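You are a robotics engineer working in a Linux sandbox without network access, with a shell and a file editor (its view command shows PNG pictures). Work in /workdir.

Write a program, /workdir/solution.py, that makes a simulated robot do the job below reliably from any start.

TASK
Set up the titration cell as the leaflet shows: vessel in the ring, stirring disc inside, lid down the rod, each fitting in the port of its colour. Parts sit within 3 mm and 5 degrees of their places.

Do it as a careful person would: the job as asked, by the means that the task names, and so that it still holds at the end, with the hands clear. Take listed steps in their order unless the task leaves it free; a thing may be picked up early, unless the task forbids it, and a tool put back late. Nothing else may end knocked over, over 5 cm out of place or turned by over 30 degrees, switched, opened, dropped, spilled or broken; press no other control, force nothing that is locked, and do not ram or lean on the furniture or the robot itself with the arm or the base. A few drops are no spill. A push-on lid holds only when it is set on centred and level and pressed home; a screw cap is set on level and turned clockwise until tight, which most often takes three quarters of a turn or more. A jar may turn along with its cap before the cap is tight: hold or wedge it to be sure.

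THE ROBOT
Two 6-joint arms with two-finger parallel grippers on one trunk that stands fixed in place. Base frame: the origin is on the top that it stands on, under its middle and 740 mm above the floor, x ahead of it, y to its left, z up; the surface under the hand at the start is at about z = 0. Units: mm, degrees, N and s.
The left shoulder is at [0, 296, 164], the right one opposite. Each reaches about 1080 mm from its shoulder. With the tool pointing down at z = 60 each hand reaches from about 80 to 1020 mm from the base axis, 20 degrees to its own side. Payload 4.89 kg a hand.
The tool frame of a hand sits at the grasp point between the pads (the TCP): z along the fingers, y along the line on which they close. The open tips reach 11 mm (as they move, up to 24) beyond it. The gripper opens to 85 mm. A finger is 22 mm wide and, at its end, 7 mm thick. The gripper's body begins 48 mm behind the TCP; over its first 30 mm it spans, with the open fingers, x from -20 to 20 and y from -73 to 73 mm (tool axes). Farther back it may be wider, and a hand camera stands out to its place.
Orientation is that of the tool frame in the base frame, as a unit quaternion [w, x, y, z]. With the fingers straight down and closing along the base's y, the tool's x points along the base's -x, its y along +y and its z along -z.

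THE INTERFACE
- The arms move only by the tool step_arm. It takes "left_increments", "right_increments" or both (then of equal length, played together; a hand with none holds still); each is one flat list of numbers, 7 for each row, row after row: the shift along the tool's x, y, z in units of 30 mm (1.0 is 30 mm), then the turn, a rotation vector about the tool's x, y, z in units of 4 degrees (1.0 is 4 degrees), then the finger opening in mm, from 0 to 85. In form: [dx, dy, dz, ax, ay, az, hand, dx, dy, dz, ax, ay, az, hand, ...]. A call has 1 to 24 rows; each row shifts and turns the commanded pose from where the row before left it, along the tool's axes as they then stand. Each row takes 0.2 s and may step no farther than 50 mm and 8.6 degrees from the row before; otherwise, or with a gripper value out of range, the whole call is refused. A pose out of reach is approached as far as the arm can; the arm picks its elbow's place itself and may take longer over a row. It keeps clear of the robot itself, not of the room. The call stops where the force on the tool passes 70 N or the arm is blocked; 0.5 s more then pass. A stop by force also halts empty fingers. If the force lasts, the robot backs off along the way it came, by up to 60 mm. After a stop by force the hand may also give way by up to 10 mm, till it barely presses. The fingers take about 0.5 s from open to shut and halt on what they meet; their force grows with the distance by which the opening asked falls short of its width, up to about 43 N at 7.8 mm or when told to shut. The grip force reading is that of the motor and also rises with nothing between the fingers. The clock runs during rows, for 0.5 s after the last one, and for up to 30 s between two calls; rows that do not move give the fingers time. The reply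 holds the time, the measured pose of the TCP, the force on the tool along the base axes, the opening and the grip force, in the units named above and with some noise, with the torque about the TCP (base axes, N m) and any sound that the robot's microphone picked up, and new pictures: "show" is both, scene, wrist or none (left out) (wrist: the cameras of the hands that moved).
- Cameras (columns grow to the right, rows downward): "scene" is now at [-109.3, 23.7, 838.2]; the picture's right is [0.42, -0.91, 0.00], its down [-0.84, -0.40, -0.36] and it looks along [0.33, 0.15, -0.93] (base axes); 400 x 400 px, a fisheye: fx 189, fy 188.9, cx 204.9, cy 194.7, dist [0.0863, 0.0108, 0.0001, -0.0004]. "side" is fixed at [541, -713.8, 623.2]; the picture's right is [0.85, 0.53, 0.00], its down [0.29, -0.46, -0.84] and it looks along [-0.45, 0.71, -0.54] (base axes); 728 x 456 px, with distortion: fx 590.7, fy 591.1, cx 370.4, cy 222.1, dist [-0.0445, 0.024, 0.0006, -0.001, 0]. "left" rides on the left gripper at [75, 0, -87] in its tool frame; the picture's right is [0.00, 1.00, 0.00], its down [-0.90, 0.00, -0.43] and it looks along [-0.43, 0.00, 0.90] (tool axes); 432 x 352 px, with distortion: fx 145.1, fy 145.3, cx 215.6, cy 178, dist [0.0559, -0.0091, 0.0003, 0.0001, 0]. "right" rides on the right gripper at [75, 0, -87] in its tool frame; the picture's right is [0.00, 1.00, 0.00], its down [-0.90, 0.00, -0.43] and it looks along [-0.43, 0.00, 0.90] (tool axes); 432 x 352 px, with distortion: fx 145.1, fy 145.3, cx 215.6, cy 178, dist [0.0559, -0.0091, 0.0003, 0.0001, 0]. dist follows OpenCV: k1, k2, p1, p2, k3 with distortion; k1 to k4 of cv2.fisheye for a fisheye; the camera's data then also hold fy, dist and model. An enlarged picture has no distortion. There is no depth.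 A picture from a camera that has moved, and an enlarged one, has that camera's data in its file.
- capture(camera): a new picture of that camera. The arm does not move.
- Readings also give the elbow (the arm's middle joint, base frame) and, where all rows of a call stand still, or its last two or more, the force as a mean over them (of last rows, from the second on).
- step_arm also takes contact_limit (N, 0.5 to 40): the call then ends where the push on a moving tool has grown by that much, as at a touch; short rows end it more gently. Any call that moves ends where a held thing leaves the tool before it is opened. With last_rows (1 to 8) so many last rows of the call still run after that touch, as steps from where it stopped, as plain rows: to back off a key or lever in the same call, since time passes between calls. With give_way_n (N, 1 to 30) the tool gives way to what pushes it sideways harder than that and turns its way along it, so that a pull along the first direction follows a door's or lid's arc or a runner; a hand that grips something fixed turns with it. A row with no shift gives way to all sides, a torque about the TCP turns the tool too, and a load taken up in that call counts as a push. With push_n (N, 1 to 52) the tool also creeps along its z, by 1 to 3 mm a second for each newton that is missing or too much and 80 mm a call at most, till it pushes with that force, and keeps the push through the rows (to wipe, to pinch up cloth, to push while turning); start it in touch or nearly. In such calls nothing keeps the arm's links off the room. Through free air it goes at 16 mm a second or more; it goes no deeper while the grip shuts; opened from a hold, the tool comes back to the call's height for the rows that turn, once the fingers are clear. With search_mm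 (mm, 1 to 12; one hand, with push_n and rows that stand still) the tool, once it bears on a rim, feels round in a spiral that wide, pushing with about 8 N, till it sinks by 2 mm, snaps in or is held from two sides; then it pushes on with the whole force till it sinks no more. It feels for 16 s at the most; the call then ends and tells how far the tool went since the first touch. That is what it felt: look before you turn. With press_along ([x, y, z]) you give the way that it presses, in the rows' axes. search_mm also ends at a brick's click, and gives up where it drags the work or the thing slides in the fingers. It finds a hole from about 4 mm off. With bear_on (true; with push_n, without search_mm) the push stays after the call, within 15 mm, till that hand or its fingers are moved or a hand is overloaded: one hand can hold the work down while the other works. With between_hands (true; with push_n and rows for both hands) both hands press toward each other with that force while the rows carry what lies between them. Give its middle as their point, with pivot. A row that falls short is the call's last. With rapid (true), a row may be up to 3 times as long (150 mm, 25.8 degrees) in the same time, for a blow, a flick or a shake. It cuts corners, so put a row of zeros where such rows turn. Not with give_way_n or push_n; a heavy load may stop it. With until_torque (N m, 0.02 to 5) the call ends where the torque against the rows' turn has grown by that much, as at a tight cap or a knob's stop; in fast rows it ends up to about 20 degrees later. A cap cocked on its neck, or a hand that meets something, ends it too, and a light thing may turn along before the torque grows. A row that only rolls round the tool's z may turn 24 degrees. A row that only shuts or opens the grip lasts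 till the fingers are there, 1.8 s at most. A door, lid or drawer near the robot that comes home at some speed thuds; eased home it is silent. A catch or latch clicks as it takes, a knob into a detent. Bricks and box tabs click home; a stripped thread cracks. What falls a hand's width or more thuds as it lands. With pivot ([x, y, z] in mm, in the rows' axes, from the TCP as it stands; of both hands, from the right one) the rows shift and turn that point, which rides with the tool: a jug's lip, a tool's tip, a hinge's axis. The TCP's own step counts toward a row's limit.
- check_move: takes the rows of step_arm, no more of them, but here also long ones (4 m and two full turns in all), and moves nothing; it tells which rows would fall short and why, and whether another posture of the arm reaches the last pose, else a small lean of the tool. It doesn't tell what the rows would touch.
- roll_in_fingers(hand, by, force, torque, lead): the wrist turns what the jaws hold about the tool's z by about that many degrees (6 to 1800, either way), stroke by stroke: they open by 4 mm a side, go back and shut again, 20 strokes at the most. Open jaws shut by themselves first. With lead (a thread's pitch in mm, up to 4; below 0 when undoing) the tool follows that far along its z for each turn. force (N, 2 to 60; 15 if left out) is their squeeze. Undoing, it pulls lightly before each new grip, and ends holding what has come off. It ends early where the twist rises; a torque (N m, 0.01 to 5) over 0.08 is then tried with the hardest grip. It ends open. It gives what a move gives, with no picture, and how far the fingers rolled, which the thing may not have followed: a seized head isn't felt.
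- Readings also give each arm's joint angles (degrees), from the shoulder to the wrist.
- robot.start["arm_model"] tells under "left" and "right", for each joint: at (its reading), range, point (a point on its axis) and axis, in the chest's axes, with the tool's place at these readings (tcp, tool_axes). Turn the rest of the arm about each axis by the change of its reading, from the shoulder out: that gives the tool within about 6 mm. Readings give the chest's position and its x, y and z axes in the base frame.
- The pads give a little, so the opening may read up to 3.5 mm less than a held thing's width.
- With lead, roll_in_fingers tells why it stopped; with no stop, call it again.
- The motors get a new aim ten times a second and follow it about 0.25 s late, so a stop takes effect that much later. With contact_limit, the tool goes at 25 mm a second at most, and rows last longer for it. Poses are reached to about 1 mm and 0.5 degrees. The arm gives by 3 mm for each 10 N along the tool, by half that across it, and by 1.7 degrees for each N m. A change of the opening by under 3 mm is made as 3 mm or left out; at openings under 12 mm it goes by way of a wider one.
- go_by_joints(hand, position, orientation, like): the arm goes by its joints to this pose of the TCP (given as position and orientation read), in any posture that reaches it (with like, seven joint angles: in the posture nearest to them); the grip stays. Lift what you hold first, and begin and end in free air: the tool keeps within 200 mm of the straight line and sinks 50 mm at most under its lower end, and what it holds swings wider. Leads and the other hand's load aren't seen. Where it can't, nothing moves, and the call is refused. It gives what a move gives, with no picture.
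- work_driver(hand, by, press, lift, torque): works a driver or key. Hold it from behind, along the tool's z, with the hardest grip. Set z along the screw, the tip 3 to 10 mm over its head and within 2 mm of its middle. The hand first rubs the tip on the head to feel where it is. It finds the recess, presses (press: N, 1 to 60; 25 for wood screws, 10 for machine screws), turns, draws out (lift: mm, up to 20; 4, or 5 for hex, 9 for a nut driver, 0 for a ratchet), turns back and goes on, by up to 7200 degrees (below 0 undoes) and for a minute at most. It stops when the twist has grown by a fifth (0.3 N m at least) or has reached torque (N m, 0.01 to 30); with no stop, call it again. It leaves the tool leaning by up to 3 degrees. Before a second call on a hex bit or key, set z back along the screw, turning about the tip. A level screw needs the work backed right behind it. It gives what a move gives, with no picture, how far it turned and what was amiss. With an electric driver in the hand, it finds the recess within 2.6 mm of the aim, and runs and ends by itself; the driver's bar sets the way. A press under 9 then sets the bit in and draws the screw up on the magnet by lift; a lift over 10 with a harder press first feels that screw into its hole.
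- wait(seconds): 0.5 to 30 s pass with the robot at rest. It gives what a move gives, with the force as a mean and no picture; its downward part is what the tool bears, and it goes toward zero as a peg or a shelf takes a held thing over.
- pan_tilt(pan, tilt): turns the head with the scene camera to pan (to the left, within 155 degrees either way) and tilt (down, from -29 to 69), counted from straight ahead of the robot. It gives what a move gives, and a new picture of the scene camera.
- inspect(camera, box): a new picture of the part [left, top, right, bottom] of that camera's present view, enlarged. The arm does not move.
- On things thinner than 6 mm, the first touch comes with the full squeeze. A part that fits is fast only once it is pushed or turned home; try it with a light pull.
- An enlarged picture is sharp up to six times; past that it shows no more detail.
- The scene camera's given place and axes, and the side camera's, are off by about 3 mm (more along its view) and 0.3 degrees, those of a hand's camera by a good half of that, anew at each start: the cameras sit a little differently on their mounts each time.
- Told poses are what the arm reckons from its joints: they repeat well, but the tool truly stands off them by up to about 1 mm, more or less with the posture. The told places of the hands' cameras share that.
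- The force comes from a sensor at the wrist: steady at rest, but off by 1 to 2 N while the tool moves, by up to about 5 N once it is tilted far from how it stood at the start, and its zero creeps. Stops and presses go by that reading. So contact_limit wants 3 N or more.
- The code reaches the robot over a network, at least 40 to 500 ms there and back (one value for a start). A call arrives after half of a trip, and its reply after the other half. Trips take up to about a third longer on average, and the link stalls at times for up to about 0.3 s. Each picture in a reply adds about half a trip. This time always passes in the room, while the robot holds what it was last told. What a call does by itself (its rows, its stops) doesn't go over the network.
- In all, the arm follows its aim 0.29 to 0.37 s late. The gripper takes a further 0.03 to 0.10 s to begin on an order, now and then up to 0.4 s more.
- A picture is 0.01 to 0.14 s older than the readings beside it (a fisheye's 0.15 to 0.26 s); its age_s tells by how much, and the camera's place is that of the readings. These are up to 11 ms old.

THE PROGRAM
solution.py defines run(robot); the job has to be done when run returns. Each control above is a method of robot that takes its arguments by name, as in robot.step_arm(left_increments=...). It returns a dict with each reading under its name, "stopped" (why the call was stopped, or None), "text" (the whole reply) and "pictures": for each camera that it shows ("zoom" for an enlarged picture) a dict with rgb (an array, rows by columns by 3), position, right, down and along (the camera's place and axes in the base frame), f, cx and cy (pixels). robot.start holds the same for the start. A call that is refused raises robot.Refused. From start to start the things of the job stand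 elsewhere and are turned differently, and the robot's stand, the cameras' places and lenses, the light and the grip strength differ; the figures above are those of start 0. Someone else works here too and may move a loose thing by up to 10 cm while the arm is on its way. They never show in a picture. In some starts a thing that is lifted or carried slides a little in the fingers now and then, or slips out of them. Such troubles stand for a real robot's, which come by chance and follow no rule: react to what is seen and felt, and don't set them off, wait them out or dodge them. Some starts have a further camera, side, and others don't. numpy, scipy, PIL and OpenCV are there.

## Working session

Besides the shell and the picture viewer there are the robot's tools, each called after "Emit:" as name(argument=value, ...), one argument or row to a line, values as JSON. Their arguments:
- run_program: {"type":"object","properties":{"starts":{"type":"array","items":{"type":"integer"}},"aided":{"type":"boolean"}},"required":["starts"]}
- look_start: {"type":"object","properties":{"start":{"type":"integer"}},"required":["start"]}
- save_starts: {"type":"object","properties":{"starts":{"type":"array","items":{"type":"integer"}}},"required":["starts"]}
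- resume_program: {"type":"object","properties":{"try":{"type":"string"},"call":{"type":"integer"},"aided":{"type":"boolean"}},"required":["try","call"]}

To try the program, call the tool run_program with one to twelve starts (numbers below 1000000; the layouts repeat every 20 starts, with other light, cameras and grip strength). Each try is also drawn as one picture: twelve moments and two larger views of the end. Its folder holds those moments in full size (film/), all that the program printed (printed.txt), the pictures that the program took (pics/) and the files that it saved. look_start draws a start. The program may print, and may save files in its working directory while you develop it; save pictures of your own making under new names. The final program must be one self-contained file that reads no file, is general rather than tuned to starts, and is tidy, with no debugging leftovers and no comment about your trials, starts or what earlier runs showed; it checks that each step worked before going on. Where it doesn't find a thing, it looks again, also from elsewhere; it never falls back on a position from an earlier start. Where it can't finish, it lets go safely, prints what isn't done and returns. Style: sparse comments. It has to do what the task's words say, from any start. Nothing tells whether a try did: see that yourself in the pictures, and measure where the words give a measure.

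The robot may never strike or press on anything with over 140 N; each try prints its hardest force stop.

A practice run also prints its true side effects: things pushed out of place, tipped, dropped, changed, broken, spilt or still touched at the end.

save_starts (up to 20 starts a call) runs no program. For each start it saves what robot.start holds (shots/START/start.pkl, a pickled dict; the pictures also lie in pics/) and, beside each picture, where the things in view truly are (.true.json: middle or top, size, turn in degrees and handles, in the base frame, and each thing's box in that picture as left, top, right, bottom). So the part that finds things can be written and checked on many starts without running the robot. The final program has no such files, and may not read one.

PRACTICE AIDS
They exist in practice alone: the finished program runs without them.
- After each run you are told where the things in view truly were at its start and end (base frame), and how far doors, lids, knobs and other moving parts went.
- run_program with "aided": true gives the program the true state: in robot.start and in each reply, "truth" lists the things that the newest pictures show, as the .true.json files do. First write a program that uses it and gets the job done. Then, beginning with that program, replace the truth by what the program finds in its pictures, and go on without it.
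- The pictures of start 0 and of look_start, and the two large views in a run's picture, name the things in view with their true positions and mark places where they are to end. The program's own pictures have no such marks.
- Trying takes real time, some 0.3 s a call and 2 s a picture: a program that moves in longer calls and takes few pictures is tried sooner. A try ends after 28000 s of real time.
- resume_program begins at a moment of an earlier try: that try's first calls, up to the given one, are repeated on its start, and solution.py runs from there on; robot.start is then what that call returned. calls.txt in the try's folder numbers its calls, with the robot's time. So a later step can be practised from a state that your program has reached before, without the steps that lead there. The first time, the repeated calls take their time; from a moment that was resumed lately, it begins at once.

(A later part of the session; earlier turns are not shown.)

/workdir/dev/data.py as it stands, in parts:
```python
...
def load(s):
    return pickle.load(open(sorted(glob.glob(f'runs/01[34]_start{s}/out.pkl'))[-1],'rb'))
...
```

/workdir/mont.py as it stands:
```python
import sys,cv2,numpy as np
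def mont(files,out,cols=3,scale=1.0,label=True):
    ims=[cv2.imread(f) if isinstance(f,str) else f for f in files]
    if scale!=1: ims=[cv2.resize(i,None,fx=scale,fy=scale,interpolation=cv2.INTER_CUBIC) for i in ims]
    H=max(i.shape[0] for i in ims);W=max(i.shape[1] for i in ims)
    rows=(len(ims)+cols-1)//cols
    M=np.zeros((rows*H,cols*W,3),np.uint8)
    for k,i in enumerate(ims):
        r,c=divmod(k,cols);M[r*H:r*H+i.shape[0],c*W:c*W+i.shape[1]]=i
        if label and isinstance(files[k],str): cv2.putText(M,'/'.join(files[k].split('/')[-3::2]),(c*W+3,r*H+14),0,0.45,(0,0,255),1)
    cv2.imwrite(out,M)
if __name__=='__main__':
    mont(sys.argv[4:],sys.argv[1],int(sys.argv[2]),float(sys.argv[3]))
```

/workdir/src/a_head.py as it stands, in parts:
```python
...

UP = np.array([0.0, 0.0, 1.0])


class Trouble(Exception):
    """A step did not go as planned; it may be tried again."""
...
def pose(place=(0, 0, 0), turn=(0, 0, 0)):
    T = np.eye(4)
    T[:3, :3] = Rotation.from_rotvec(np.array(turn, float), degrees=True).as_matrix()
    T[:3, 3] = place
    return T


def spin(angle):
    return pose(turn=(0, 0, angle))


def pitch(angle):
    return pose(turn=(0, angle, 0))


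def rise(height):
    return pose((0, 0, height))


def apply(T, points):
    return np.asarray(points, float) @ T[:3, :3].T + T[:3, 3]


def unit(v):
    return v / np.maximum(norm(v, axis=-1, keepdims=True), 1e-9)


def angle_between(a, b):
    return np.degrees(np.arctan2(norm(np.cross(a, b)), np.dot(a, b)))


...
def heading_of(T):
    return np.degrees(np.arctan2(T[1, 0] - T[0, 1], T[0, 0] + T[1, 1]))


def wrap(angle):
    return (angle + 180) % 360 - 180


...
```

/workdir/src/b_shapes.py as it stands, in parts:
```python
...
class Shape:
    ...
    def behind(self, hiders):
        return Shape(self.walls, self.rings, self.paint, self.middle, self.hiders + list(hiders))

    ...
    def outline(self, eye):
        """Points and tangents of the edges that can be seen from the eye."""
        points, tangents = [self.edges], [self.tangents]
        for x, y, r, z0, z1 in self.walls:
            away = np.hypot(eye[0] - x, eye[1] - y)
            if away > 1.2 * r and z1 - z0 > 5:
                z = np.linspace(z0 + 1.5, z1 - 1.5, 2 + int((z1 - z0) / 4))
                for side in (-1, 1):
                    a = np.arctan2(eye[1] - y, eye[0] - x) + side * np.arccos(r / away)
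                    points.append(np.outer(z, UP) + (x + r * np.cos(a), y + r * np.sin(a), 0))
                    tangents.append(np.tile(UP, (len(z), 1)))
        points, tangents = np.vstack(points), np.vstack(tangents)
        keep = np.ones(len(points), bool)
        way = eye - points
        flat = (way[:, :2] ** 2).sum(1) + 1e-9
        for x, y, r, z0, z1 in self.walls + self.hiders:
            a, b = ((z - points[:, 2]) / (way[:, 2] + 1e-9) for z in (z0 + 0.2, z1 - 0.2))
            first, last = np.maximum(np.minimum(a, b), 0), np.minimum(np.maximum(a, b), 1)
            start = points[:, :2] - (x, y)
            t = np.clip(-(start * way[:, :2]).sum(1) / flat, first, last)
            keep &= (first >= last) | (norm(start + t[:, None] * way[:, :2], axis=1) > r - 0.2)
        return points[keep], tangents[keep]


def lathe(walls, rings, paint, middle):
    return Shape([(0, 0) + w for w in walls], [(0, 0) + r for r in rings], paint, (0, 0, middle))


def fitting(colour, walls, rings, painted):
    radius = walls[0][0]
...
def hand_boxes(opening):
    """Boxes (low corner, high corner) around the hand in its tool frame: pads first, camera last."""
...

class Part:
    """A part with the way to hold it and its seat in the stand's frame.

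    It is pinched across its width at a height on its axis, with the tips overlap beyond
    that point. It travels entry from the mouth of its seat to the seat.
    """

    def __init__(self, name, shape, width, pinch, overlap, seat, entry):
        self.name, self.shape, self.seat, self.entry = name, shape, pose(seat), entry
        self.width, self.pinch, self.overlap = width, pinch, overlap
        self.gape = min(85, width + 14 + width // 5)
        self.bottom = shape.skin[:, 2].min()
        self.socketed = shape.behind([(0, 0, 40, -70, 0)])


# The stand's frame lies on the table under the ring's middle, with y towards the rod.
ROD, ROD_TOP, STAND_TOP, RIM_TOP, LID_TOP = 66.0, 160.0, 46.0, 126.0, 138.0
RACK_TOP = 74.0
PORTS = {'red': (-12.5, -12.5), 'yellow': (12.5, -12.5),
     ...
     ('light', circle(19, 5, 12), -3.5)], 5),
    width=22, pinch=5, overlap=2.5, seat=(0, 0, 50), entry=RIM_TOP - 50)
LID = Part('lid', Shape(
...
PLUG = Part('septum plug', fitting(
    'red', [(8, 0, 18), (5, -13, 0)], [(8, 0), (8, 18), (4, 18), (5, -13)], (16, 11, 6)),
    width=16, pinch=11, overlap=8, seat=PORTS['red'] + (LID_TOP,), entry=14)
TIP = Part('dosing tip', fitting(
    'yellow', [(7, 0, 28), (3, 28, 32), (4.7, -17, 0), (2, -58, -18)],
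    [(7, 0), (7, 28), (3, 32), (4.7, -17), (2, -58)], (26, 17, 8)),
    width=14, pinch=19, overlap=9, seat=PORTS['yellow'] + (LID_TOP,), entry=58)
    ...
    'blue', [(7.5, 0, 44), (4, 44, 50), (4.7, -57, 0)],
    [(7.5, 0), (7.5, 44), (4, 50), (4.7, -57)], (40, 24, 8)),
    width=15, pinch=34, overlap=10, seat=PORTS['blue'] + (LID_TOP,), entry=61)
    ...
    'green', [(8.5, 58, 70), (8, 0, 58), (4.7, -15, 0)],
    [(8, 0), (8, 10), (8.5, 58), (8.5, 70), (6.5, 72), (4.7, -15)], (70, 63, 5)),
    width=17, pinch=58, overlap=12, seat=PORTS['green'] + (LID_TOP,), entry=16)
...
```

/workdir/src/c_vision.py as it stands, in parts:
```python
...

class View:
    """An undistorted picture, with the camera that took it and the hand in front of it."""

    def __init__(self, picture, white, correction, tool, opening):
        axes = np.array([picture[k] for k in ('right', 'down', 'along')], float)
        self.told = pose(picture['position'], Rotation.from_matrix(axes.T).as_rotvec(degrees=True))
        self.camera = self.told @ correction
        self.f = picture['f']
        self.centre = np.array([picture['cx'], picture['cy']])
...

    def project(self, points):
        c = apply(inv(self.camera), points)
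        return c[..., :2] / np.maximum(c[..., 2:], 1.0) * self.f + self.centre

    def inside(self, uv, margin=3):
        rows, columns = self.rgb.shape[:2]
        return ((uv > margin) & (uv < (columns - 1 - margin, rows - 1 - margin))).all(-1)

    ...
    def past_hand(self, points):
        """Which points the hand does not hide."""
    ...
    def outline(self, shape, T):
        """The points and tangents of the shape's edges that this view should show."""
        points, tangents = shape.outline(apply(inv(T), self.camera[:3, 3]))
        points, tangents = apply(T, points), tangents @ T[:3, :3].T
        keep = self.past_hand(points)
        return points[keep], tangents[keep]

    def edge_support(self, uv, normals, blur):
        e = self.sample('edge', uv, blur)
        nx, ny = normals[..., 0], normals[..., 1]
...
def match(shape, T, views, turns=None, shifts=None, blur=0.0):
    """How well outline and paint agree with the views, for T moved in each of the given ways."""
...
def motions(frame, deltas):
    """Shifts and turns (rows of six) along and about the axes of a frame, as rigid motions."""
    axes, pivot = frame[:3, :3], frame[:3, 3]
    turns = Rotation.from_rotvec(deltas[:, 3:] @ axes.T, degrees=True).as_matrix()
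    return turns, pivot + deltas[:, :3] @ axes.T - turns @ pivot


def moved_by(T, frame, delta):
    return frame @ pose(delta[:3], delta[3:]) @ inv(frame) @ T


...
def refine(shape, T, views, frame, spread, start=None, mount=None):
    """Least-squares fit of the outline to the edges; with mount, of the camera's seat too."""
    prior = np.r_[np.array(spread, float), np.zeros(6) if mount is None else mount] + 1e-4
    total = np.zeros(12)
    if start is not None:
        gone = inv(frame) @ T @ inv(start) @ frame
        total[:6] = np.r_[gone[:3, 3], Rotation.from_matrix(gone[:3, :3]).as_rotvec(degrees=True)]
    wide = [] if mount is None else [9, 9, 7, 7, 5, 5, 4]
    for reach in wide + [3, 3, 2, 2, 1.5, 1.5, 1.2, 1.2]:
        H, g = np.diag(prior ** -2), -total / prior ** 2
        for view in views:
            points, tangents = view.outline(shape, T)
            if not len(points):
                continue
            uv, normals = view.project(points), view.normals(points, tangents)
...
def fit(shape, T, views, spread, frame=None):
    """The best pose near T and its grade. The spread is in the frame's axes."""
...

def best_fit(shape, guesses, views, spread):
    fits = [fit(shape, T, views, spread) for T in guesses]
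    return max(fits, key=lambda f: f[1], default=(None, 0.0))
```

View /workdir/start0/pics/000_side.png

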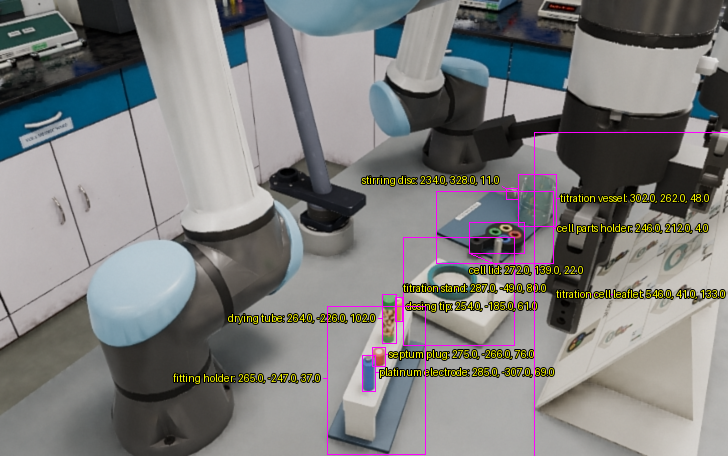

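```bash
cd /workdir && cat > dev/s1.py <<'EOF'
import sys; sys.path.insert(0,'dev')
from data import *
o=pickle.load(open('runs/015_start18/out.pkl','rb'))
ims=[]
for k,v in o.items():
    im=v[0]['rgb'][...,::-1].copy(); cv2.putText(im,k,(4,16),0,.5,(0,0,255),1); ims.append(im)
mont(ims,'v/a.png',4)
print(list(o))
print({k:(v if k!='rgb' else v.shape) for k,v in o['lid_in'][0].items()})
EOF
python dev/s1.py; cat dev/t4.py; cat runs/016_start18/printed.txt | head -30
```

```text
['vessel_in', 'vessel_hover', 'vessel_done', 'disc_hover', 'disc_done', 'lid_in', 'lid_hover', 'lid_down', 'lid_done', 'septum plug_hover', 'septum plug_done', 'dosing tip_hover', 'dosing tip_done', 'platinum electrode_hover', 'platinum electrode_done', 'drying tube_hover', 'drying tube_done']
{'position': array([307.9, 109.3, 327.9]), 'right': array([-0.82,  0.58, -0.  ]), 'down': array([0.52, 0.74, 0.43]), 'along': array([ 0.25,  0.35, -0.9 ]), 'f': 209.5, 'cx': 216.1, 'cy': 130.0, 'age_s': 0.113, 'rgb': (349, 432, 3)}
import sys; sys.path.insert(0,'dev')
from data import *
import time
CAL=pickle.load(open('dev/cal.pkl','rb'))
edge=[spin(a)@pose((0,0,13))@pitch(90)@rise(-5) for a in (0,45,90,135)]
jobs={'stand':(STAND,'titration stand','S_stand',[spin(a) for a in range(0,360,15)],(3,3,1,0,0,6)),
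 'lid':(LID,'cell lid','S_tray',[rise(26)@spin(a) for a in range(0,360,15)],(3,3,3,6,6,6)),
 'vessel':(VESSEL,'titration vessel','S_tray',[rise(7)],(4,4,3,8,8,0)),
 'disc':(DISC,'stirring disc','S_tray',[rise(7)]+edge,(2,2,2,12,12,12))}
for c in NAMES: jobs[c]=(FITTINGS[c],NAMES[c],'S_rack',[rise(74)],(3,3,1,0,0,0))
for what in sys.argv[1:]:
  shape,name,key,rests,spread=jobs[what]; out=[]; t0=time.time()
  for s in range(20,40):
    o=load(s)
    V=[mkview(o,key,CAL[s] if key!='S_rack' else None)]
    T0=truth_pose(o['truth'],name)
    C=candidates(shape,rests,V,lambda P:1.0)
    F=[fit(shape,T,V,spread) for T in C]
    err=[norm((apply(T,shape.middle)-apply(T0,shape.middle))[:2])+(abs(wrap(heading_of(T)-heading_of(T0))) if what in('lid','stand') else 0) for T,g in F]
    good=[g for (T,g),e in zip(F,err) if e<9]; bad=[g for (T,g),e in zip(F,err) if e>=9]
    out.append(f"{s}:{max(good,default=-1):.2f}/{max(bad,default=0):.2f}"+('!' if max(good,default=-1)<max(bad,default=0) else ''))
  print(what,round((time.time()-t0)/20,1),'s',' '.join(out),flush=True)
h p [369.   16.6 181.3] err [ 0.  -0.1  0.3] F [-0.3  1.4  0.7] tq [-0.21 -0.03  0.01] op 15.7 g 39.4 J6 60.3
179 p [369.2  16.5 179.3] err [ 0.2 -0.2  0.3] F [-0.9  0.   1. ] tq [ 0.   -0.12  0.01] op 15.7 g 39.8 J6 60.3
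      mean [-0.83, 0.28, 1.06] None
178 p [369.   16.6 178.1] err [ 0.  -0.1  0.1] F [-0.6  0.3  1. ] tq [-0.03 -0.09  0.  ] op 15.7 g 39.4 J6 60.3
      mean [-0.9, 0.22, 0.95] None
177 p [369.   16.7 177.3] err [0.  0.  0.3] F [-0.6  0.1  0.7] tq [-0.01 -0.09  0.  ] op 15.7 g 39.8 J6 60.3
      mean [-0.72, 0.15, 0.82] None
       cell lid [346.0, -11.0, 133.0] 160.0 0
       septum plug [369.0, 17.0, 153.0] -178.0 0
176 p [369.2  16.5 176.1] err [ 0.2 -0.2  0.1] F [-0.7  0.3  1. ] tq [-0.05 -0.09  0.01] op 15.7 g 40.1 J6 60.3
      mean [-0.59, 0.22, 1.0] None
175 p [369.2  16.5 176.1] err [ 0.2 -0.2  1.1] F [-0.8  0.1  3.5] tq [-0.06 -0.07  0.  ] op 15.7 g 40.1 J6 60.3
      mean [-0.78, 0.02, 3.04] None
174 p [369.3  16.6 176.1] err [ 0.3 -0.1  2.1] F [-1.2 -0.3  5.8] tq [-0.05 -0.08  0.  ] op 15.7 g 40.4 J6 60.3
      mean [-1.02, -0.26, 5.62] None
       cell lid [346.0, -11.0, 133.0] 160.0 0
       septum plug [369.0, 17.0, 152.0] -178.0 0
173 p [369.2  16.8 175.3] err [0.2 0.1 2.3] F [-1.4  0.   5.5] tq [-0.1  -0.11  0.  ] op 15.7 g 39.9 J6 60.3
      mean [-1.29, 0.06, 5.69] None
   note: None [0.5 0.5 2.7] | time: 124.3
172 p [369.5  17.2 174.7] err [0. 0. 0.] F [-1.7  0.4  6.6] tq [-0.15 -0.12  0.01] op 15.7 g 40.0 J6 60.3
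      mean [-1.65, 0.31, 6.47] None
171 p [369.2  16.5 173.2] err [ 0.2 -0.2  2.2] F [-0.7  1.5 11.6] tq [-0.11 -0.18  0.  ] op 15.7 g 39.8 J6 60.3
      mean [-0.96, 1.35, 11.42] None
       cell lid [346.0, -11.0, 132.0] 160.0 0
       septum plug [370.0, 17.0, 149.0] -178.0 0
170 p [369.2  16.6 172.1] err [ 0.2 -0.1  2.1] F [-0.1  1.  11.6] tq [-0.06 -0.08  0.  ] op 15.7 g 39.6 J6 60.3
      mean [-0.95, 0.45, 11.75] None
   note: None [ 0.2 -0.1  2.7] | time: 129.3
169 p [369.2  16.6 171.7] err [0. 0. 0.] F [-0.8  1.3 12.7] tq [-0.14 -0.13  0.01] op 15.7 g 39.4 J6 60.3
```

View /workdir/v/a.png

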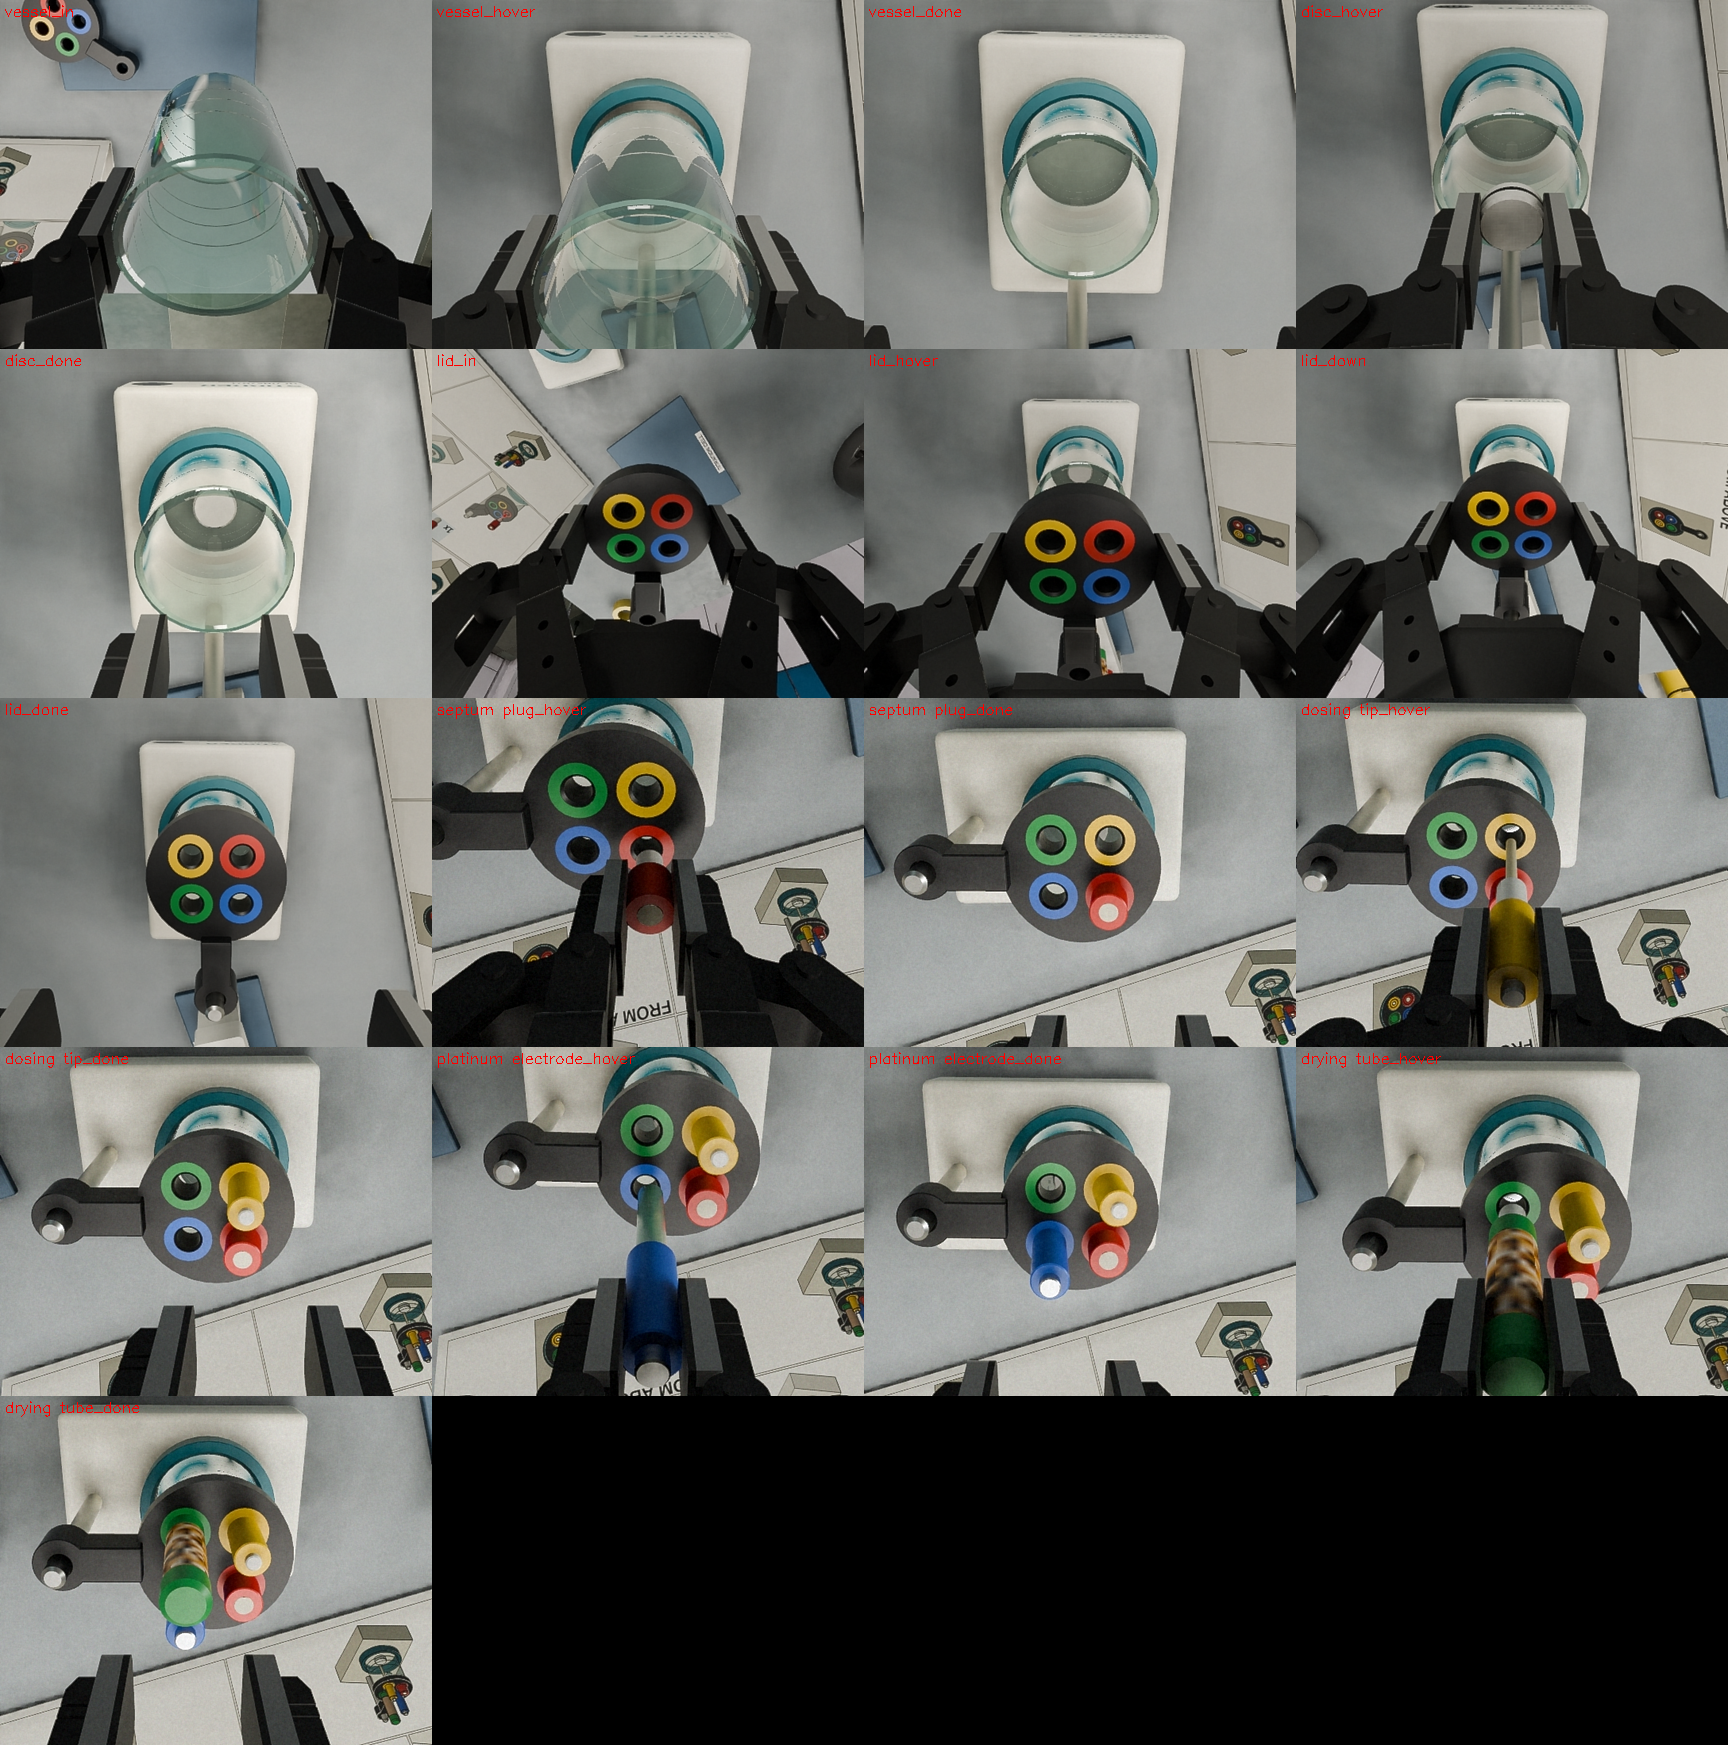

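```bash
cd /workdir && python - <<'EOF'
import pickle,json,glob,numpy as np
s=pickle.load(open('shots/0/start.pkl','rb'))
print(s.keys())
print(s['arm_model']['left'])
print({k:v for k,v in s['pictures']['left'].items() if k!='rgb'})
for n in range(20):
    t={}
    for f in glob.glob(f'shots/{n}/pics/*.true.json'):
        for x in json.load(open(f))['things']: t[x['name']]=x
    known=('titration','stirring','cell lid','septum','dosing','platinum','drying','fitting','cell parts')
    print(n,[(k,x['centre'],x['size']) for k,x in t.items() if not k.startswith(known)], t.get('titration cell leaflet',{}).get('centre'),t.get('titration cell leaflet',{}).get('yaw'))
EOF
ls runs/015_start18 runs/015_start18/pics | head -30; cat runs/015_start18/printed.txt | head -120; df -h /workdir
```

```text
dict_keys(['stopped', 'text', 'time', 'left_position', 'left_orientation', 'left_wrist_force', 'left_ft_torque', 'left_opening', 'left_gripper_force', 'left_joint angles', 'left_elbow', 'right_position', 'right_orientation', 'right_wrist_force', 'right_ft_torque', 'right_opening', 'right_gripper_force', 'right_joint angles', 'right_elbow', 'chest position', 'chest axes', 'head pan, tilt', 'pictures', 'arm_model'])
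{'at': [25.75, 18.1, 0.0, 80.16, 98.24, 89.99, 25.75], 'range': [[-170.0, 170.0], [-95.0, 112.0], [0.0, 0.0], [2.0, 164.0], [-66.0, 273.0], [-170.0, 170.0], [-175.0, 175.0]], 'point': [[60.0, 420.0, 0.0], [0.1, 295.7, 0.0], [0.1, 295.7, 0.0], [175.9, 356.3, 404.0], [525.3, 187.8, 347.7], [470.1, 73.4, 347.7], [560.2, 30.0, 247.7]], 'axis': [[0.0, 0.0, -1.0], [0.4344, 0.9007, 0.0], [0.0, 0.0, 0.0], [0.4344, 0.9007, 0.0], [-0.4344, -0.9007, 0.0], [0.9007, -0.4344, -0.0003], [0.0003, 0.0, 1.0]], 'slides': [False, False, False, False, False, False, False], 'tcp': [560.1, 30.0, 105.6], 'tool_axes': [[-1.0, 0.0, 0.0003], [0.0, 1.0, 0.0], [-0.0003, 0.0, -1.0]]}
{'position': array([486.3,  30.1, 357.5]), 'right': array([-5.e-04,  1.e+00,  2.e-04]), 'down': array([9.034e-01, 4.000e-04, 4.287e-01]), 'along': array([ 4.287e-01,  4.000e-04, -9.034e-01]), 'f': 145.1, 'cx': 215.6, 'cy': 178.0, 'fy': 145.3, 'dist': array([ 0.0559, -0.0091,  0.0003,  0.0001,  0.    ]), 'model': 'radial', 'age_s': 0.026}
0 [('lens wipe box', [590.0, -510.0, 35.0], [110.0, 110.0, 70.0])] [546.0, 41.0, 133.0] -89.0
1 [('lens wipe box', [640.0, -560.0, 35.0], [110.0, 110.0, 70.0])] [550.0, -23.0, 133.0] -94.0
2 [('lens wipe box', [640.0, -560.0, 35.0], [110.0, 110.0, 70.0])] [583.0, 35.0, 133.0] -89.0
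3 [('lens wipe box', [640.0, -560.0, 35.0], [110.0, 110.0, 70.0])] [590.0, -25.0, 133.0] -94.0
4 [('lens wipe box', [640.0, -460.0, 35.0], [110.0, 110.0, 70.0])] [592.0, -44.0, 133.0] -85.0
5 [('lens wipe box', [640.0, -460.0, 35.0], [110.0, 110.0, 70.0])] [619.0, 14.0, 133.0] -91.0
6 [('lens wipe box', [590.0, -510.0, 35.0], [110.0, 110.0, 70.0])] [539.0, -60.0, 133.0] -89.0
7 [('lens wipe box', [590.0, -610.0, 35.0], [110.0, 110.0, 70.0])] [534.0, -131.0, 133.0] -85.0
8 [('lens wipe box', [640.0, -410.0, 35.0], [110.0, 110.0, 70.0])] [558.0, 166.0, 133.0] -97.0
9 [('lens wipe box', [590.0, -510.0, 35.0], [110.0, 110.0, 70.0])] [532.0, 36.0, 133.0] -86.0
10 [('lens wipe box', [590.0, -510.0, 35.0], [110.0, 110.0, 70.0])] [531.0, 80.0, 133.0] -99.0
11 [('lens wipe box', [540.0, -510.0, 35.0], [110.0, 110.0, 70.0])] [455.0, 0.0, 133.0] -98.0
12 [('lens wipe box', [640.0, -510.0, 35.0], [110.0, 110.0, 70.0])] [599.0, 26.0, 133.0] -96.0
13 [('lens wipe box', [640.0, -460.0, 35.0], [110.0, 110.0, 70.0])] [571.0, 9.0, 133.0] -88.0
14 [('lens wipe box', [540.0, -510.0, 35.0], [110.0, 110.0, 70.0])] [456.0, 64.0, 133.0] -84.0
15 [('label tape roll', [640.0, 590.0, 10.0], [64.0, 64.0, 19.0]), ('lens wipe box', [640.0, -410.0, 35.0], [110.0, 110.0, 70.0])] [593.0, 28.0, 133.0] -87.0
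16 [('lens wipe box', [590.0, -560.0, 35.0], [110.0, 110.0, 70.0])] [510.0, -129.0, 133.0] -94.0
17 [('lens wipe box', [640.0, -560.0, 35.0], [110.0, 110.0, 70.0])] [569.0, -120.0, 133.0] -83.0
18 [('lens wipe box', [640.0, -510.0, 35.0], [110.0, 110.0, 70.0])] [573.0, -20.0, 133.0] -91.0
19 [('lens wipe box', [640.0, -460.0, 35.0], [110.0, 110.0, 70.0])] [576.0, 21.0, 133.0] -92.0
runs/015_start18:
calls.txt
film
film.png
out.pkl
pics
printed.txt
solution.py

runs/015_start18/pics:
000_left.json
000_left.png
000_right.json
000_right.png
000_scene.json
000_scene.png
000_side.json
000_side.png
006_left.json
006_left.png
007_right.json
007_right.png
009_left.json
009_left.png
015_zoom.json
015_zoom.png
019_zoom.json
019_zoom.png
025_left.json
025_left.png
vessel p [377.8 312.5  75.2] err [-0.2  0.5  1.2] F [-0.3  0.1  0.3] tq [-0.01 -0.02  0.03] op 59.8 g 39.3 J6 -4.8
hover p [352.6  10.6 145.3] err [-0.53  0.5   0.3 ] F [ 0.2 -0.1 -0.8] tq [0.03 0.04 0.02] op 59.8 g 39.7 J6 -71.1
   note: stopped in row 10 (left hand): the force on the tool changed by as much as was asked; the commanded pose now lies on the row's line, as far along as the tool got [-0.13  0.    5.2 ] | time: 24.6
down p [353.   10.1 113.2] err [0. 0. 0.] F [ 0.4 -0.3  1.7] tq [0.01 0.03 0.03] op 59.8 g 39.7 J6 -71.0
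   note: stopped in row 4 (left hand): it sank and bears again, or is held from two sides; the commanded pose is now the measured one [-2.  -1.8  0.2] | time: 30.1
search p [351.    8.3 113.4] err [0. 0. 0.] F [1.3 0.3 1.2] tq [-0.02 -0.03  0.01] op 59.8 g 39.3 J6 -69.2
time: 30.1
left_position: [351.0, 8.3, 113.4]
left_orientation: [0.001, 0.814, 0.581, 0.009]
left_wrist_force: [1.3, 0.3, 1.2]
left_mean force: [0.03, -0.98, 6.84]
left_ft_torque: [-0.02, -0.03, 0.01]
left_opening: 59.8
left_gripper_force: 39.3
left_joint angles: [39.8, 9.1, 0.0, 116.7, 126.2, 90.9, -69.2]
left_elbow: [107.0, 372.1, 584.1]
right_position: [330.1, -330.1, 329.6]
right_orientation: [0.0, 0.001, 1.0, 0.0]
right_wrist_force: [-0.1, 1.4, 0.5]
right_mean force: [-0.08, 1.27, 0.47]
right_ft_torque: [-0.17, 0.01, 0.01]
right_opening: 85.0
right_gripper_force: 0.0
right_joint angles: [
       titration stand [348.0, -4.0, 80.0] 160.0 0
       titration vessel [353.0, 9.0, 86.0] 160.0 0
disc p [311.6 312.1  34.8] err [-0.4  0.1 -0.2] F [0.2 0.3 0.6] tq [-0.02 -0.01  0.03] op 22.0 g 40.3 J6 -6.0
rel p [353.2   9.8 123.8] err [ 0.07 -0.3  -0.2 ] F [0.  0.1 0.8] tq [-0.01  0.01  0.04] op 25.2 g 0.1 J6 -71.1
       titration vessel [353.0, 9.0, 86.0] 160.0 0
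       stirring disc [353.0, 10.0, 55.0] 161.0 0
lid p [349.9 170.3  30.8] err [-0.77 -0.09 -0.2 ] F [0.1 0.4 0.3] tq [-0.02  0.    0.02] op 70.0 g 39.1 J6 74.9
hover p [352.9   9.9 185.2] err [-0.23 -0.2   0.2 ] F [ 0.1  0.3 -0.5] tq [-0.02  0.01  0.02] op 70.0 g 39.7 J6 -70.9
down p [352.7  10.2 174.9] err [-0.43  0.1  -0.1 ] F [ 0.1  0.2 -0.5] tq [-0.01  0.02  0.03] op 70.0 g 39.4 J6 -70.9
down p [352.9  10.2 169.7] err [-0.23  0.1  -0.3 ] F [ 0.   0.1 -0.6] tq [ 0.01 -0.02  0.03] op 70.0 g 39.2 J6 -70.9
down p [352.9  10.1 165.2] err [-0.23  0.    0.2 ] F [ 0.1  0.2 -0.5] tq [0.   0.01 0.03] op 70.0 g 39.7 J6 -70.9
down p [353.1  10.  160. ] err [-0.03 -0.1   0.  ] F [ 0.1  0.3 -0.2] tq [-0.03 -0.01  0.02] op 70.0 g 39.7 J6 -70.9
down p [352.9  10.3 155. ] err [-0.23  0.2   0.  ] F [ 0.  -0.1 -0.3] tq [ 0.04 -0.01  0.02] op 70.0 g 39.5 J6 -70.9
down p [353.1  10.  150.1] err [-0.03 -0.1   0.1 ] F [ 0.   0.2 -0.1] tq [0.01 0.   0.02] op 70.0 g 39.6 J6 -71.0
down p [353.1  10.2 146. ] err [-0.03  0.1   0.  ] F [-0.1  0.1 -0.5] tq [ 0.01 -0.02  0.02] op 70.0 g 39.5 J6 -70.9
down p [353.2  10.3 142.7] err [ 0.07  0.2  -0.3 ] F [ 0.   0.3 -0.7] tq [-0.01  0.    0.03] op 70.0 g 39.3 J6 -70.9
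   note: stopped in row 2 (left hand): the force on the tool changed by as much as was asked; the commanded pose now lies on the row's line, as far along as the tool got [-0.03  0.    2.2 ] | time: 85.3
down p [353.1  10.1 142.2] err [0. 0. 0.] F [0.1 0.  0.8] tq [0.02 0.01 0.03] op 70.0 g 38.8 J6 -70.9
       titration stand [348.0, -4.0, 80.0] 160.0 0
       cell lid [346.0, -11.0, 133.0] 160.0 0
   note: None [ 0.1 -0.1 -0.1] | time: 87.2
push p [353.2  10.  142.1] err [0. 0. 0.] F [-0.4  0.8  5.6] tq [0.13 0.14 0.03] op 70.0 g 39.8 J6 -70.9
time: 87.2
left_position: [353.2, 10.0, 142.1]
left_orientation: [0.0, 0.818, 0.575, -0.001]
left_wrist_force: [-0.4, 0.8, 5.6]
left_mean force: [-0.72, 0.74, 5.32]
left_ft_torque: [0.13, 0.14, 0.03]
left_opening: 70.0
left_gripper_force: 39.8
left_joint angles: [38.9, 6.7, 0.0, 114.3, 120.9, 89.8, -70.9]
left_elbow: [93.8, 382.8, 586.0]
right_position: [330.1, -330.1, 329.6]
right_orientation: [0.0, 0.001, 1.0, 0.0]
right_wrist_force: [-0.2, 1.2, 0.4]
right_mean force: [-0.05, 1.28, 0.49]
right_ft_torque: [-0.16, -0.01, 0.0]
right_opening: 85.0
right_gripper_force: 0.0
right_joint angles: [-9
       titration stand [348.0, -4.0, 80.0] 160.0 0
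       cell lid [346.0, -11.0, 133.0] 160.0 0
   note: None [-0.43  0.9  -2.5 ] | time: 90.9
       titration stand [348.0, -4.0, 80.0] 160.0 0
       titration vessel [353.0, 9.0, 86.0] 160.0 0
       cell lid [346.0, -11.0, 133.0] 160.0 0
septum plug p [ 296.8 -250.2  100.1] err [-0.2 -0.2 -0.9] F [-0.8  0.8  0.6] tq [-0.12 -0.09  0.  ] op 16.1 g 39.8 J6 -76.5
hover p [368.9  17.6 186. ] err [-0.25  0.03 -1.  ] F [-0.5  0.5  1.2] tq [-0.07 -0.06  0.  ] op 15.7 g 39.7 J6 60.4
   note: stopped in row 5 (right hand): the force on the tool changed by as much as was asked; the commanded pose now lies on the row's line, as far along as the tool got [ 0.15  0.13 13.9 ] | time: 111.5
down p [369.3  17.7 175.9] err [0. 0. 0.] F [-0.4 -0.1  1.8] tq [-0.05 -0.04  0.01] op 15.7 g 40.0 J6 60.4
   left 10.900000000000006
   note: stopped in row 4 (right hand): it sank and bears again, or is held from two sides; the commanded pose is now the measured one [-0.1 -3.3 -3.8] | time: 123.0
search p [369.2  14.4 172.1] err [0. 0. 0.] F [ 0.9  3.3 -0.8] tq [-0.01 -0.08 -0.02] op 15.7 g 39.9 J6 60.4
time: 123.0
left_position: [330.3, 329.5, 328.1]
left_orientation: [0.001, 0.003, 1.0, -0.001]
left_wrist_force: [0.3, 0.1, 0.5]
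left_mean force: [0.23, 0.13, 0.49]
left_ft_torque: [-0.01, 0.04, 0.02]
left_opening: 85.0
left_gripper_force: 0.1
left_joint angles: [-9.6, -34.0, 0.0, 116.1, 82.2, 89.9, -10.0]
left_elbow: [-173.0, 373.1, 516.0]
right_position: [369.2, 14.4, 172.1]
right_orientation: [0.004, 0.179, 0.984, 0.012]
right_wrist_force: [0.9, 3.3, -0.8]
right_mean force: [-1.05, 0.61, 8.46]
right_ft_torque: [-0.01, -0.08, -0.02]
right_opening: 15.7
right_gripper_force: 39.9
right_joint a
   left 7.099999999999994
       septum plug [370.0, 15.0, 148.0] -179.0 1
   note: None [ 1.2  0.7 -5.9] | time: 125.2
push p [370.4  15.1 166.2] err [0. 0. 0.] F [-2.4  0.7 20.2] tq [-0.09  0.    0.  ] op 15.7 g 39.5 J6 60.3
   left 1.1999999999999886
       septum plug [371.0, 15.0, 142.0] -179.0 2
   note: None [-0.25  0.03 -8.5 ] | time: 128.9
       titration stand [348.0, -4.0, 80.0] 160.0 0
       cell lid [346.0, -12.0, 133.0] 159.0 0
       septum plug [370.0, 15.0, 142.0] -179.0 2
dosing tip p [ 302.2 -166.4  109.6] err [-0.8 -0.4  1.6] F [-1.1  1.1  1.8] tq [-0.12 -0.14  0.02] op 14.0 g 39.9 J6 -61.1
hover p [345.8  25.5 238.9] err [ 0.14 -0.62  0.9 ] F [-0.5  0.1  1. ] tq [-0.03 -0.06  0.01] op 13.6 g 39.6 J6 62.6
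   note: stopped in row 18 (right hand): the force on the tool changed by as much as was asked; the commanded pose now lies on the row's line, as far along as the tool got [ 0.34 -0.72  4.5 ] | time: 149.6
down p [346.   25.4 173.5] err [0. 0. 0.] F [-0.5  0.   1.4] tq [-0.05 -0.07  0.01] op 13.6 g 39.9 J6 62.6
   left 1.5
   note: stopped in row 4 (right hand): it sank and bears again, or is held from two sides; the commanded pose is now the measured one [-0.1 -1.7 -0.1] | time: 157.0
search p [345.9  23.7 173.4] err [0. 0. 0.] F [-0.1  2.8  0.5] tq [ 0.02 -0.04 -0.02] op 13.6 g 39.6 J6 63.0
time: 157.0
left_position: [330.3, 329.5, 328.1]
left_orientation: [0.001, 0.003, 1.0, -0.001]
left_wrist_force: [0.2, 0.1, 0.6]
left_mean force: [0.13, 0.18, 0.45]
left_ft_torque: [-0.01, 0.01, 0.02]
left_opening: 85.0
left_gripper_force: 0.0
Filesystem      Size  Used Avail Use% Mounted on
/dev/vda        252G  2.0G   80G   3% /
```

```bash
cd /workdir && python - <<'EOF'
import re
a=open('src/a_head.py').read()
a=a.replace('''def spin(angle):''','''def turn_of(T):
    return Rotation.from_matrix(T[:3, :3]).as_rotvec(degrees=True)


def spin(angle):''')
a=a.replace('''UP = np.array([0.0, 0.0, 1.0])
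''','''UP = np.array([0.0, 0.0, 1.0])
''')
open('src/a_head.py','w').write(a)

b=open('src/b_shapes.py').read()
old=b[b.index("        points, tangents = np.vstack(points), np.vstack(tangents)\n"):b.index("def lathe(")]
new='''        points, tangents = np.vstack(points), np.vstack(tangents)
        keep = ~self.hides(points, eye)
        return points[keep], tangents[keep]

    def hides(self, points, eye):
        hidden = np.zeros(len(points), bool)
        way = eye - points
        flat = (way[:, :2] ** 2).sum(1) + 1e-9
        for x, y, r, z0, z1 in self.walls + self.hiders:
            a, b = ((z - points[:, 2]) / (way[:, 2] + 1e-9) for z in (z0 + 0.2, z1 - 0.2))
            first, last = np.maximum(np.minimum(a, b), 0), np.minimum(np.maximum(a, b), 1)
            start = points[:, :2] - (x, y)
            t = np.clip(-(start * way[:, :2]).sum(1) / flat, first, last)
            hidden |= (first < last) & (norm(start + t[:, None] * way[:, :2], axis=1) < r - 0.2)
        return hidden


'''
b=b.replace(old,new)
old=b[b.index("class Part:"):b.index("# The stand's frame")]
new='''class Part:
    """A part with the way to hold it and its seat in the stand's frame.

    It is pinched across its width at a height on its axis, with the tips overlap beyond
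    that point. It travels entry from the mouth of its seat to the seat, the last drop
    of that on its own.
    """

    def __init__(self, name, shape, width, pinch, overlap, seat, entry, drop=0):
        self.name, self.shape, self.seat = name, shape, pose(seat)
        self.width, self.pinch, self.overlap = width, pinch, overlap
        self.entry, self.drop = entry, drop
        self.gape = min(85, width + 14 + width // 5)
        self.bottom = shape.skin[:, 2].min()
        self.socketed = shape.behind([(0, 0, 40, -70, 0)])


'''
b=b.replace(old,new)
b=b.replace("seat=(0, 0, 50), entry=RIM_TOP - 50)","seat=(0, 0, 50), entry=RIM_TOP - 50, drop=48)")
b=b.replace('''[(7, 0, 28), (3, 28, 32), (4.7, -17, 0), (2, -58, -18)],
    [(7, 0), (7, 28), (3, 32), (4.7, -17), (2, -58)], (26, 17, 8)),''','''[(7, 0, 29.7), (2.8, 29.7, 33.5), (4.7, -17, 0), (2, -56.5, -18)],
    [(7, 0), (7, 29.7), (2.8, 33.5), (4.7, -17), (2, -56.5)], (26, 17, 8)),''')
b=b.replace("[(8, 0), (8, 18), (4, 18), (5, -13)]","[(8, 0), (7.9, 17.8), (4, 18.2), (5, -13)]")
b=b.replace("[(7.5, 0), (7.5, 44), (4, 50), (4.7, -57)]","[(7.5, 0), (7.5, 44), (3.7, 49.6), (4.7, -57)]")
b=b.replace("(8.5, 70), (6.5, 72), (4.7, -15)]","(8.5, 70), (7, 72.5), (4.7, -15)]")
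open('src/b_shapes.py','w').write(b)

c=open('src/c_vision.py').read()
old=c[c.index("class View:"):c.index("    def project(")]
new='''def camera_pose(picture):
    axes = np.array([picture[k] for k in ('right', 'down', 'along')], float)
    return pose(picture['position'], turn_of(axes.T))


class View:
    """An undistorted picture, with its camera and the hand and load in front of it."""

    def __init__(self, picture, arm):
        self.told = camera_pose(picture)
        self.camera = self.told @ arm.correction
        self.f = picture['f']
        self.centre = np.array([picture['cx'], picture['cy']])
        self.rgb = cv2.GaussianBlur(picture['rgb'].astype(np.float32), (0, 0), 0.8)
        self.white, self.tool, self.opening = arm.white, arm.tool, arm.opening
        self.load = (arm.part.shape, arm.tool @ arm.held) if arm.part else None
        self.maps = {}

'''
c=c.replace(old,new)
c=c.replace('''        keep = self.past_hand(points)
        return''','''        keep = self.past_hand(points)
        if self.load and self.load[0] is not shape:
            back = inv(self.load[1])
            keep &= ~self.load[0].hides(apply(back, points), apply(back, self.camera[:3, 3]))
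        return''')
c=c.replace("total[:6] = np.r_[gone[:3, 3], Rotation.from_matrix(gone[:3, :3]).as_rotvec(degrees=True)]","total[:6] = np.r_[gone[:3, 3], turn_of(gone)]")
old=c[c.index("def best_fit("):]
new='''def best_fit(shape, guesses, views, spread):
    return max((fit(shape, T, views, spread) for T in guesses), key=lambda found: found[1])


def showing(views, point):
    return [view for view in views if view.inside(view.project(point), 12)]


def best_heading(shape, T, views):
    headings = np.c_[np.zeros((180, 5)), np.arange(-180, 180, 2)]
    edge, paint = match(shape, T, views, *motions(pose(T[:3, 3]), headings), blur=0.7)
    return moved_by(T, pose(T[:3, 3]), headings[np.argmax(edge + 0.25 * paint)])


'''
c=c.replace(old,new)
open('src/c_vision.py','w').write(c)
EOF
cat > src/d_arm.py <<'EOF'
# -------------------------------------------------------------------- arms

DOWN = pitch(180)
ROLL_LIMIT = 160
YIELD_PER_NEWTON = 0.3


def clearance(tool, opening, points):
    """The least distance between the hand and the points."""
    low, high = hand_boxes(opening).transpose(1, 0, 2)
    local = apply(inv(tool), points)[:, None]
    outside = np.maximum(low - local, local - high)
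    return (norm(np.maximum(outside, 0), axis=2) + np.minimum(outside.max(2), 0)).min(initial=99)


def lowest_of_hand(tool, opening):
    return tool[2, 3] + (hand_boxes(opening) * tool[2, :3]).min(1).sum(1).min()


class Arm:
    """An arm with its gripper and camera. aim is the pose commanded, tool the one measured.

    While it holds a part, held is that part's pose in the tool frame.
    """

    def __init__(self, robot, side):
        self.robot, self.side = robot, side
        self.sign = 1 if side == 'left' else -1
        self.foot = np.array(robot.start['arm_model'][side]['point'][0][:2])
        self.read(robot.start)
        self.aim, self.grip = self.tool, 85.0
        self.lens = robot.start['pictures'][side]
        self.mount = inv(self.tool) @ camera_pose(self.lens)
        self.correction, self.white = np.eye(4), np.ones(3, np.float32)
        self.part = self.held = None

    def read(self, reply):
        w, x, y, z = reply[self.side + '_orientation']
        self.tool = pose(reply[self.side + '_position'],
                         Rotation.from_quat([x, y, z, w]).as_rotvec(degrees=True))
        self.opening = reply[self.side + '_opening']

    def wrist_offset(self, T):
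        return apply(T, (0, 0, -242))[:2] - self.foot

    def roll_at(self, T):
        """The last joint's angle with the tool at T."""
        x, y = self.wrist_offset(T)
        bearing = np.arctan2(y, x) + self.sign * np.arcsin(min(1, 133 / np.hypot(x, y)))
        axis = np.cross(T[:3, 2], (-np.sin(bearing), np.cos(bearing), 0))
        return np.degrees(np.arctan2(-self.sign * axis @ T[:3, 1], -axis @ T[:3, 0]))

    def upright(self, place, roll):
        """Fingers down at a place, with the last joint at about this angle."""
        T = self.off_foot(pose(place) @ DOWN)
        return T @ spin(self.sign * (self.roll_at(T) - roll))

    def off_foot(self, T):
        """T, shifted away from the arm's foot if the wrist would have no room there."""
        offset = self.wrist_offset(T)
        return pose((*unit(offset) * max(0, 220 - norm(offset)), 0)) @ T

    def rows(self, start, goal, pace, turn_pace=8.3):
        """Increments along a straight line, rolling the way round that the last joint allows."""
        shift = goal[:3, 3] - start[:3, 3]
        swing = unit(np.cross(start[:3, 2], goal[:3, 2])) * angle_between(start[:3, 2], goal[:3, 2])

        def on_the_way(share, twist):
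            T = pose(turn=share * swing) @ start @ spin(share * twist)
            T[:3, 3] = start[:3, 3] + share * shift
            return T

        unrolled = on_the_way(1, 0)
        twist = heading_of(inv(unrolled) @ goal)
        roll = self.roll_at(start)
        roll += wrap(self.roll_at(unrolled) - roll) - self.sign * twist
        if abs(roll) > 180:
            twist += 360 * self.sign * np.sign(roll)
        count = 1 + int(max(norm(shift) / pace, np.hypot(twist, norm(swing)) / turn_pace))
        poses = [on_the_way(i / count, twist) for i in range(count + 1)]
        steps = [inv(a) @ b for a, b in zip(poses, poses[1:])]
        return [[*step[:3, 3] / 30, *turn_of(step) / 4, self.grip] for step in steps]

    def increments(self, rows):
        return {self.side + '_increments': [float(value) for row in rows for value in row]}

    def play(self, rows, **options):
        for first in range(0, len(rows), 24):
            reply = self.robot.step_arm(**self.increments(rows[first:first + 24]), **options)
            self.read(reply)
            if reply['stopped']:
                break
        return reply['stopped']

    def rest(self, count):
        return [[0] * 6 + [self.grip]] * count

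    def reaches(self, *poses):
        path = (self.aim,) + poses
        rows = [row for a, b in zip(path, path[1:]) for row in self.rows(a, b, 200, 60)]
        return 'every row is in reach' in self.robot.check_move(**self.increments(rows))['text']

    def go(self, goal, pace=40, touch=None):
        """Moves to the goal. With touch (N) it stops at a contact, and tells whether it did."""
        options = {'contact_limit': touch} if touch else {}
        stopped = self.play(self.rows(self.aim, goal, pace) + self.rest(1), **options)
        miss = inv(goal) @ self.tool
        astray = norm(miss[:3, 3]) > 4 or norm(turn_of(miss)) > 3
        if stopped or astray:
            self.aim = self.tool
        else:
            self.aim = goal @ pose(0.3 * miss[:3, 3], 0.3 * turn_of(miss))
        self.check_load()
        if (stopped or astray) and not touch:
            raise Trouble(f'the {self.side} arm did not get where it was going')
        return bool(stopped or astray)

    def press(self, force, search=None):
        """Pushes straight down, feeling round for a hole if asked to, and eases off again."""
        options = {'search_mm': search} if search else {}
        self.play(self.rest(5), push_n=force, press_along=(-self.tool[2, :3]).tolist(), **options)
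        self.aim = self.tool
        if not search:
            self.aim = rise(-YIELD_PER_NEWTON * force) @ self.tool
            self.go(self.tool)
        self.check_load()

    def set_grip(self, opening):
        self.grip = float(opening)
        self.play(self.rest(2))

    def take(self, part, held):
        self.set_grip(part.width + 5)
        self.set_grip(0)
        if abs(self.opening - part.width + 0.7) > 3:
            self.set_grip(part.gape)
            raise Trouble('the fingers did not close on it')
        self.part, self.held = part, held

    def release(self, opening):
        self.part = self.held = None
        self.set_grip(opening)

    def check_load(self):
        if self.part and self.opening < self.part.width - 5:
            self.release(self.part.gape)
            raise Trouble('it slipped out of the fingers')

    def lowest(self, T):
        """The height of the lowest point of hand and load with the tool at T."""
        low = lowest_of_hand(T, 0)
        return min(low, apply(T @ self.held, self.part.shape.skin)[:, 2].min()) if self.part else low

    def picture(self, points):
        """An enlarged picture that shows these points."""
        lens = self.lens
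        c = apply(inv(self.tool @ self.mount), points)
        rays = np.clip(c / np.maximum(c[:, 2:], 1.0), -1.5, 1.5)
        rays[:, 2] = 1
        matrix = np.array([[lens['f'], 0, lens['cx']], [0, lens['f'], lens['cy']], [0, 0, 1]])
        uv = cv2.projectPoints(rays, np.zeros(3), np.zeros(3), matrix, lens['dist'])[0][:, 0]
        size = np.array(lens['rgb'].shape[1::-1])
        low = np.clip(uv.min(0) - 10, 0, size - 40)
        high = np.clip(uv.max(0) + 10, low + 40, size)
        box = [int(value) for value in (*low, *high)]
        return self.robot.inspect(camera=self.side, box=box)['pictures']['zoom']

    def view(self, shape, T):
        return View(self.picture(apply(T, shape.skin)), self)


EOF
```

```text
(no output)
```

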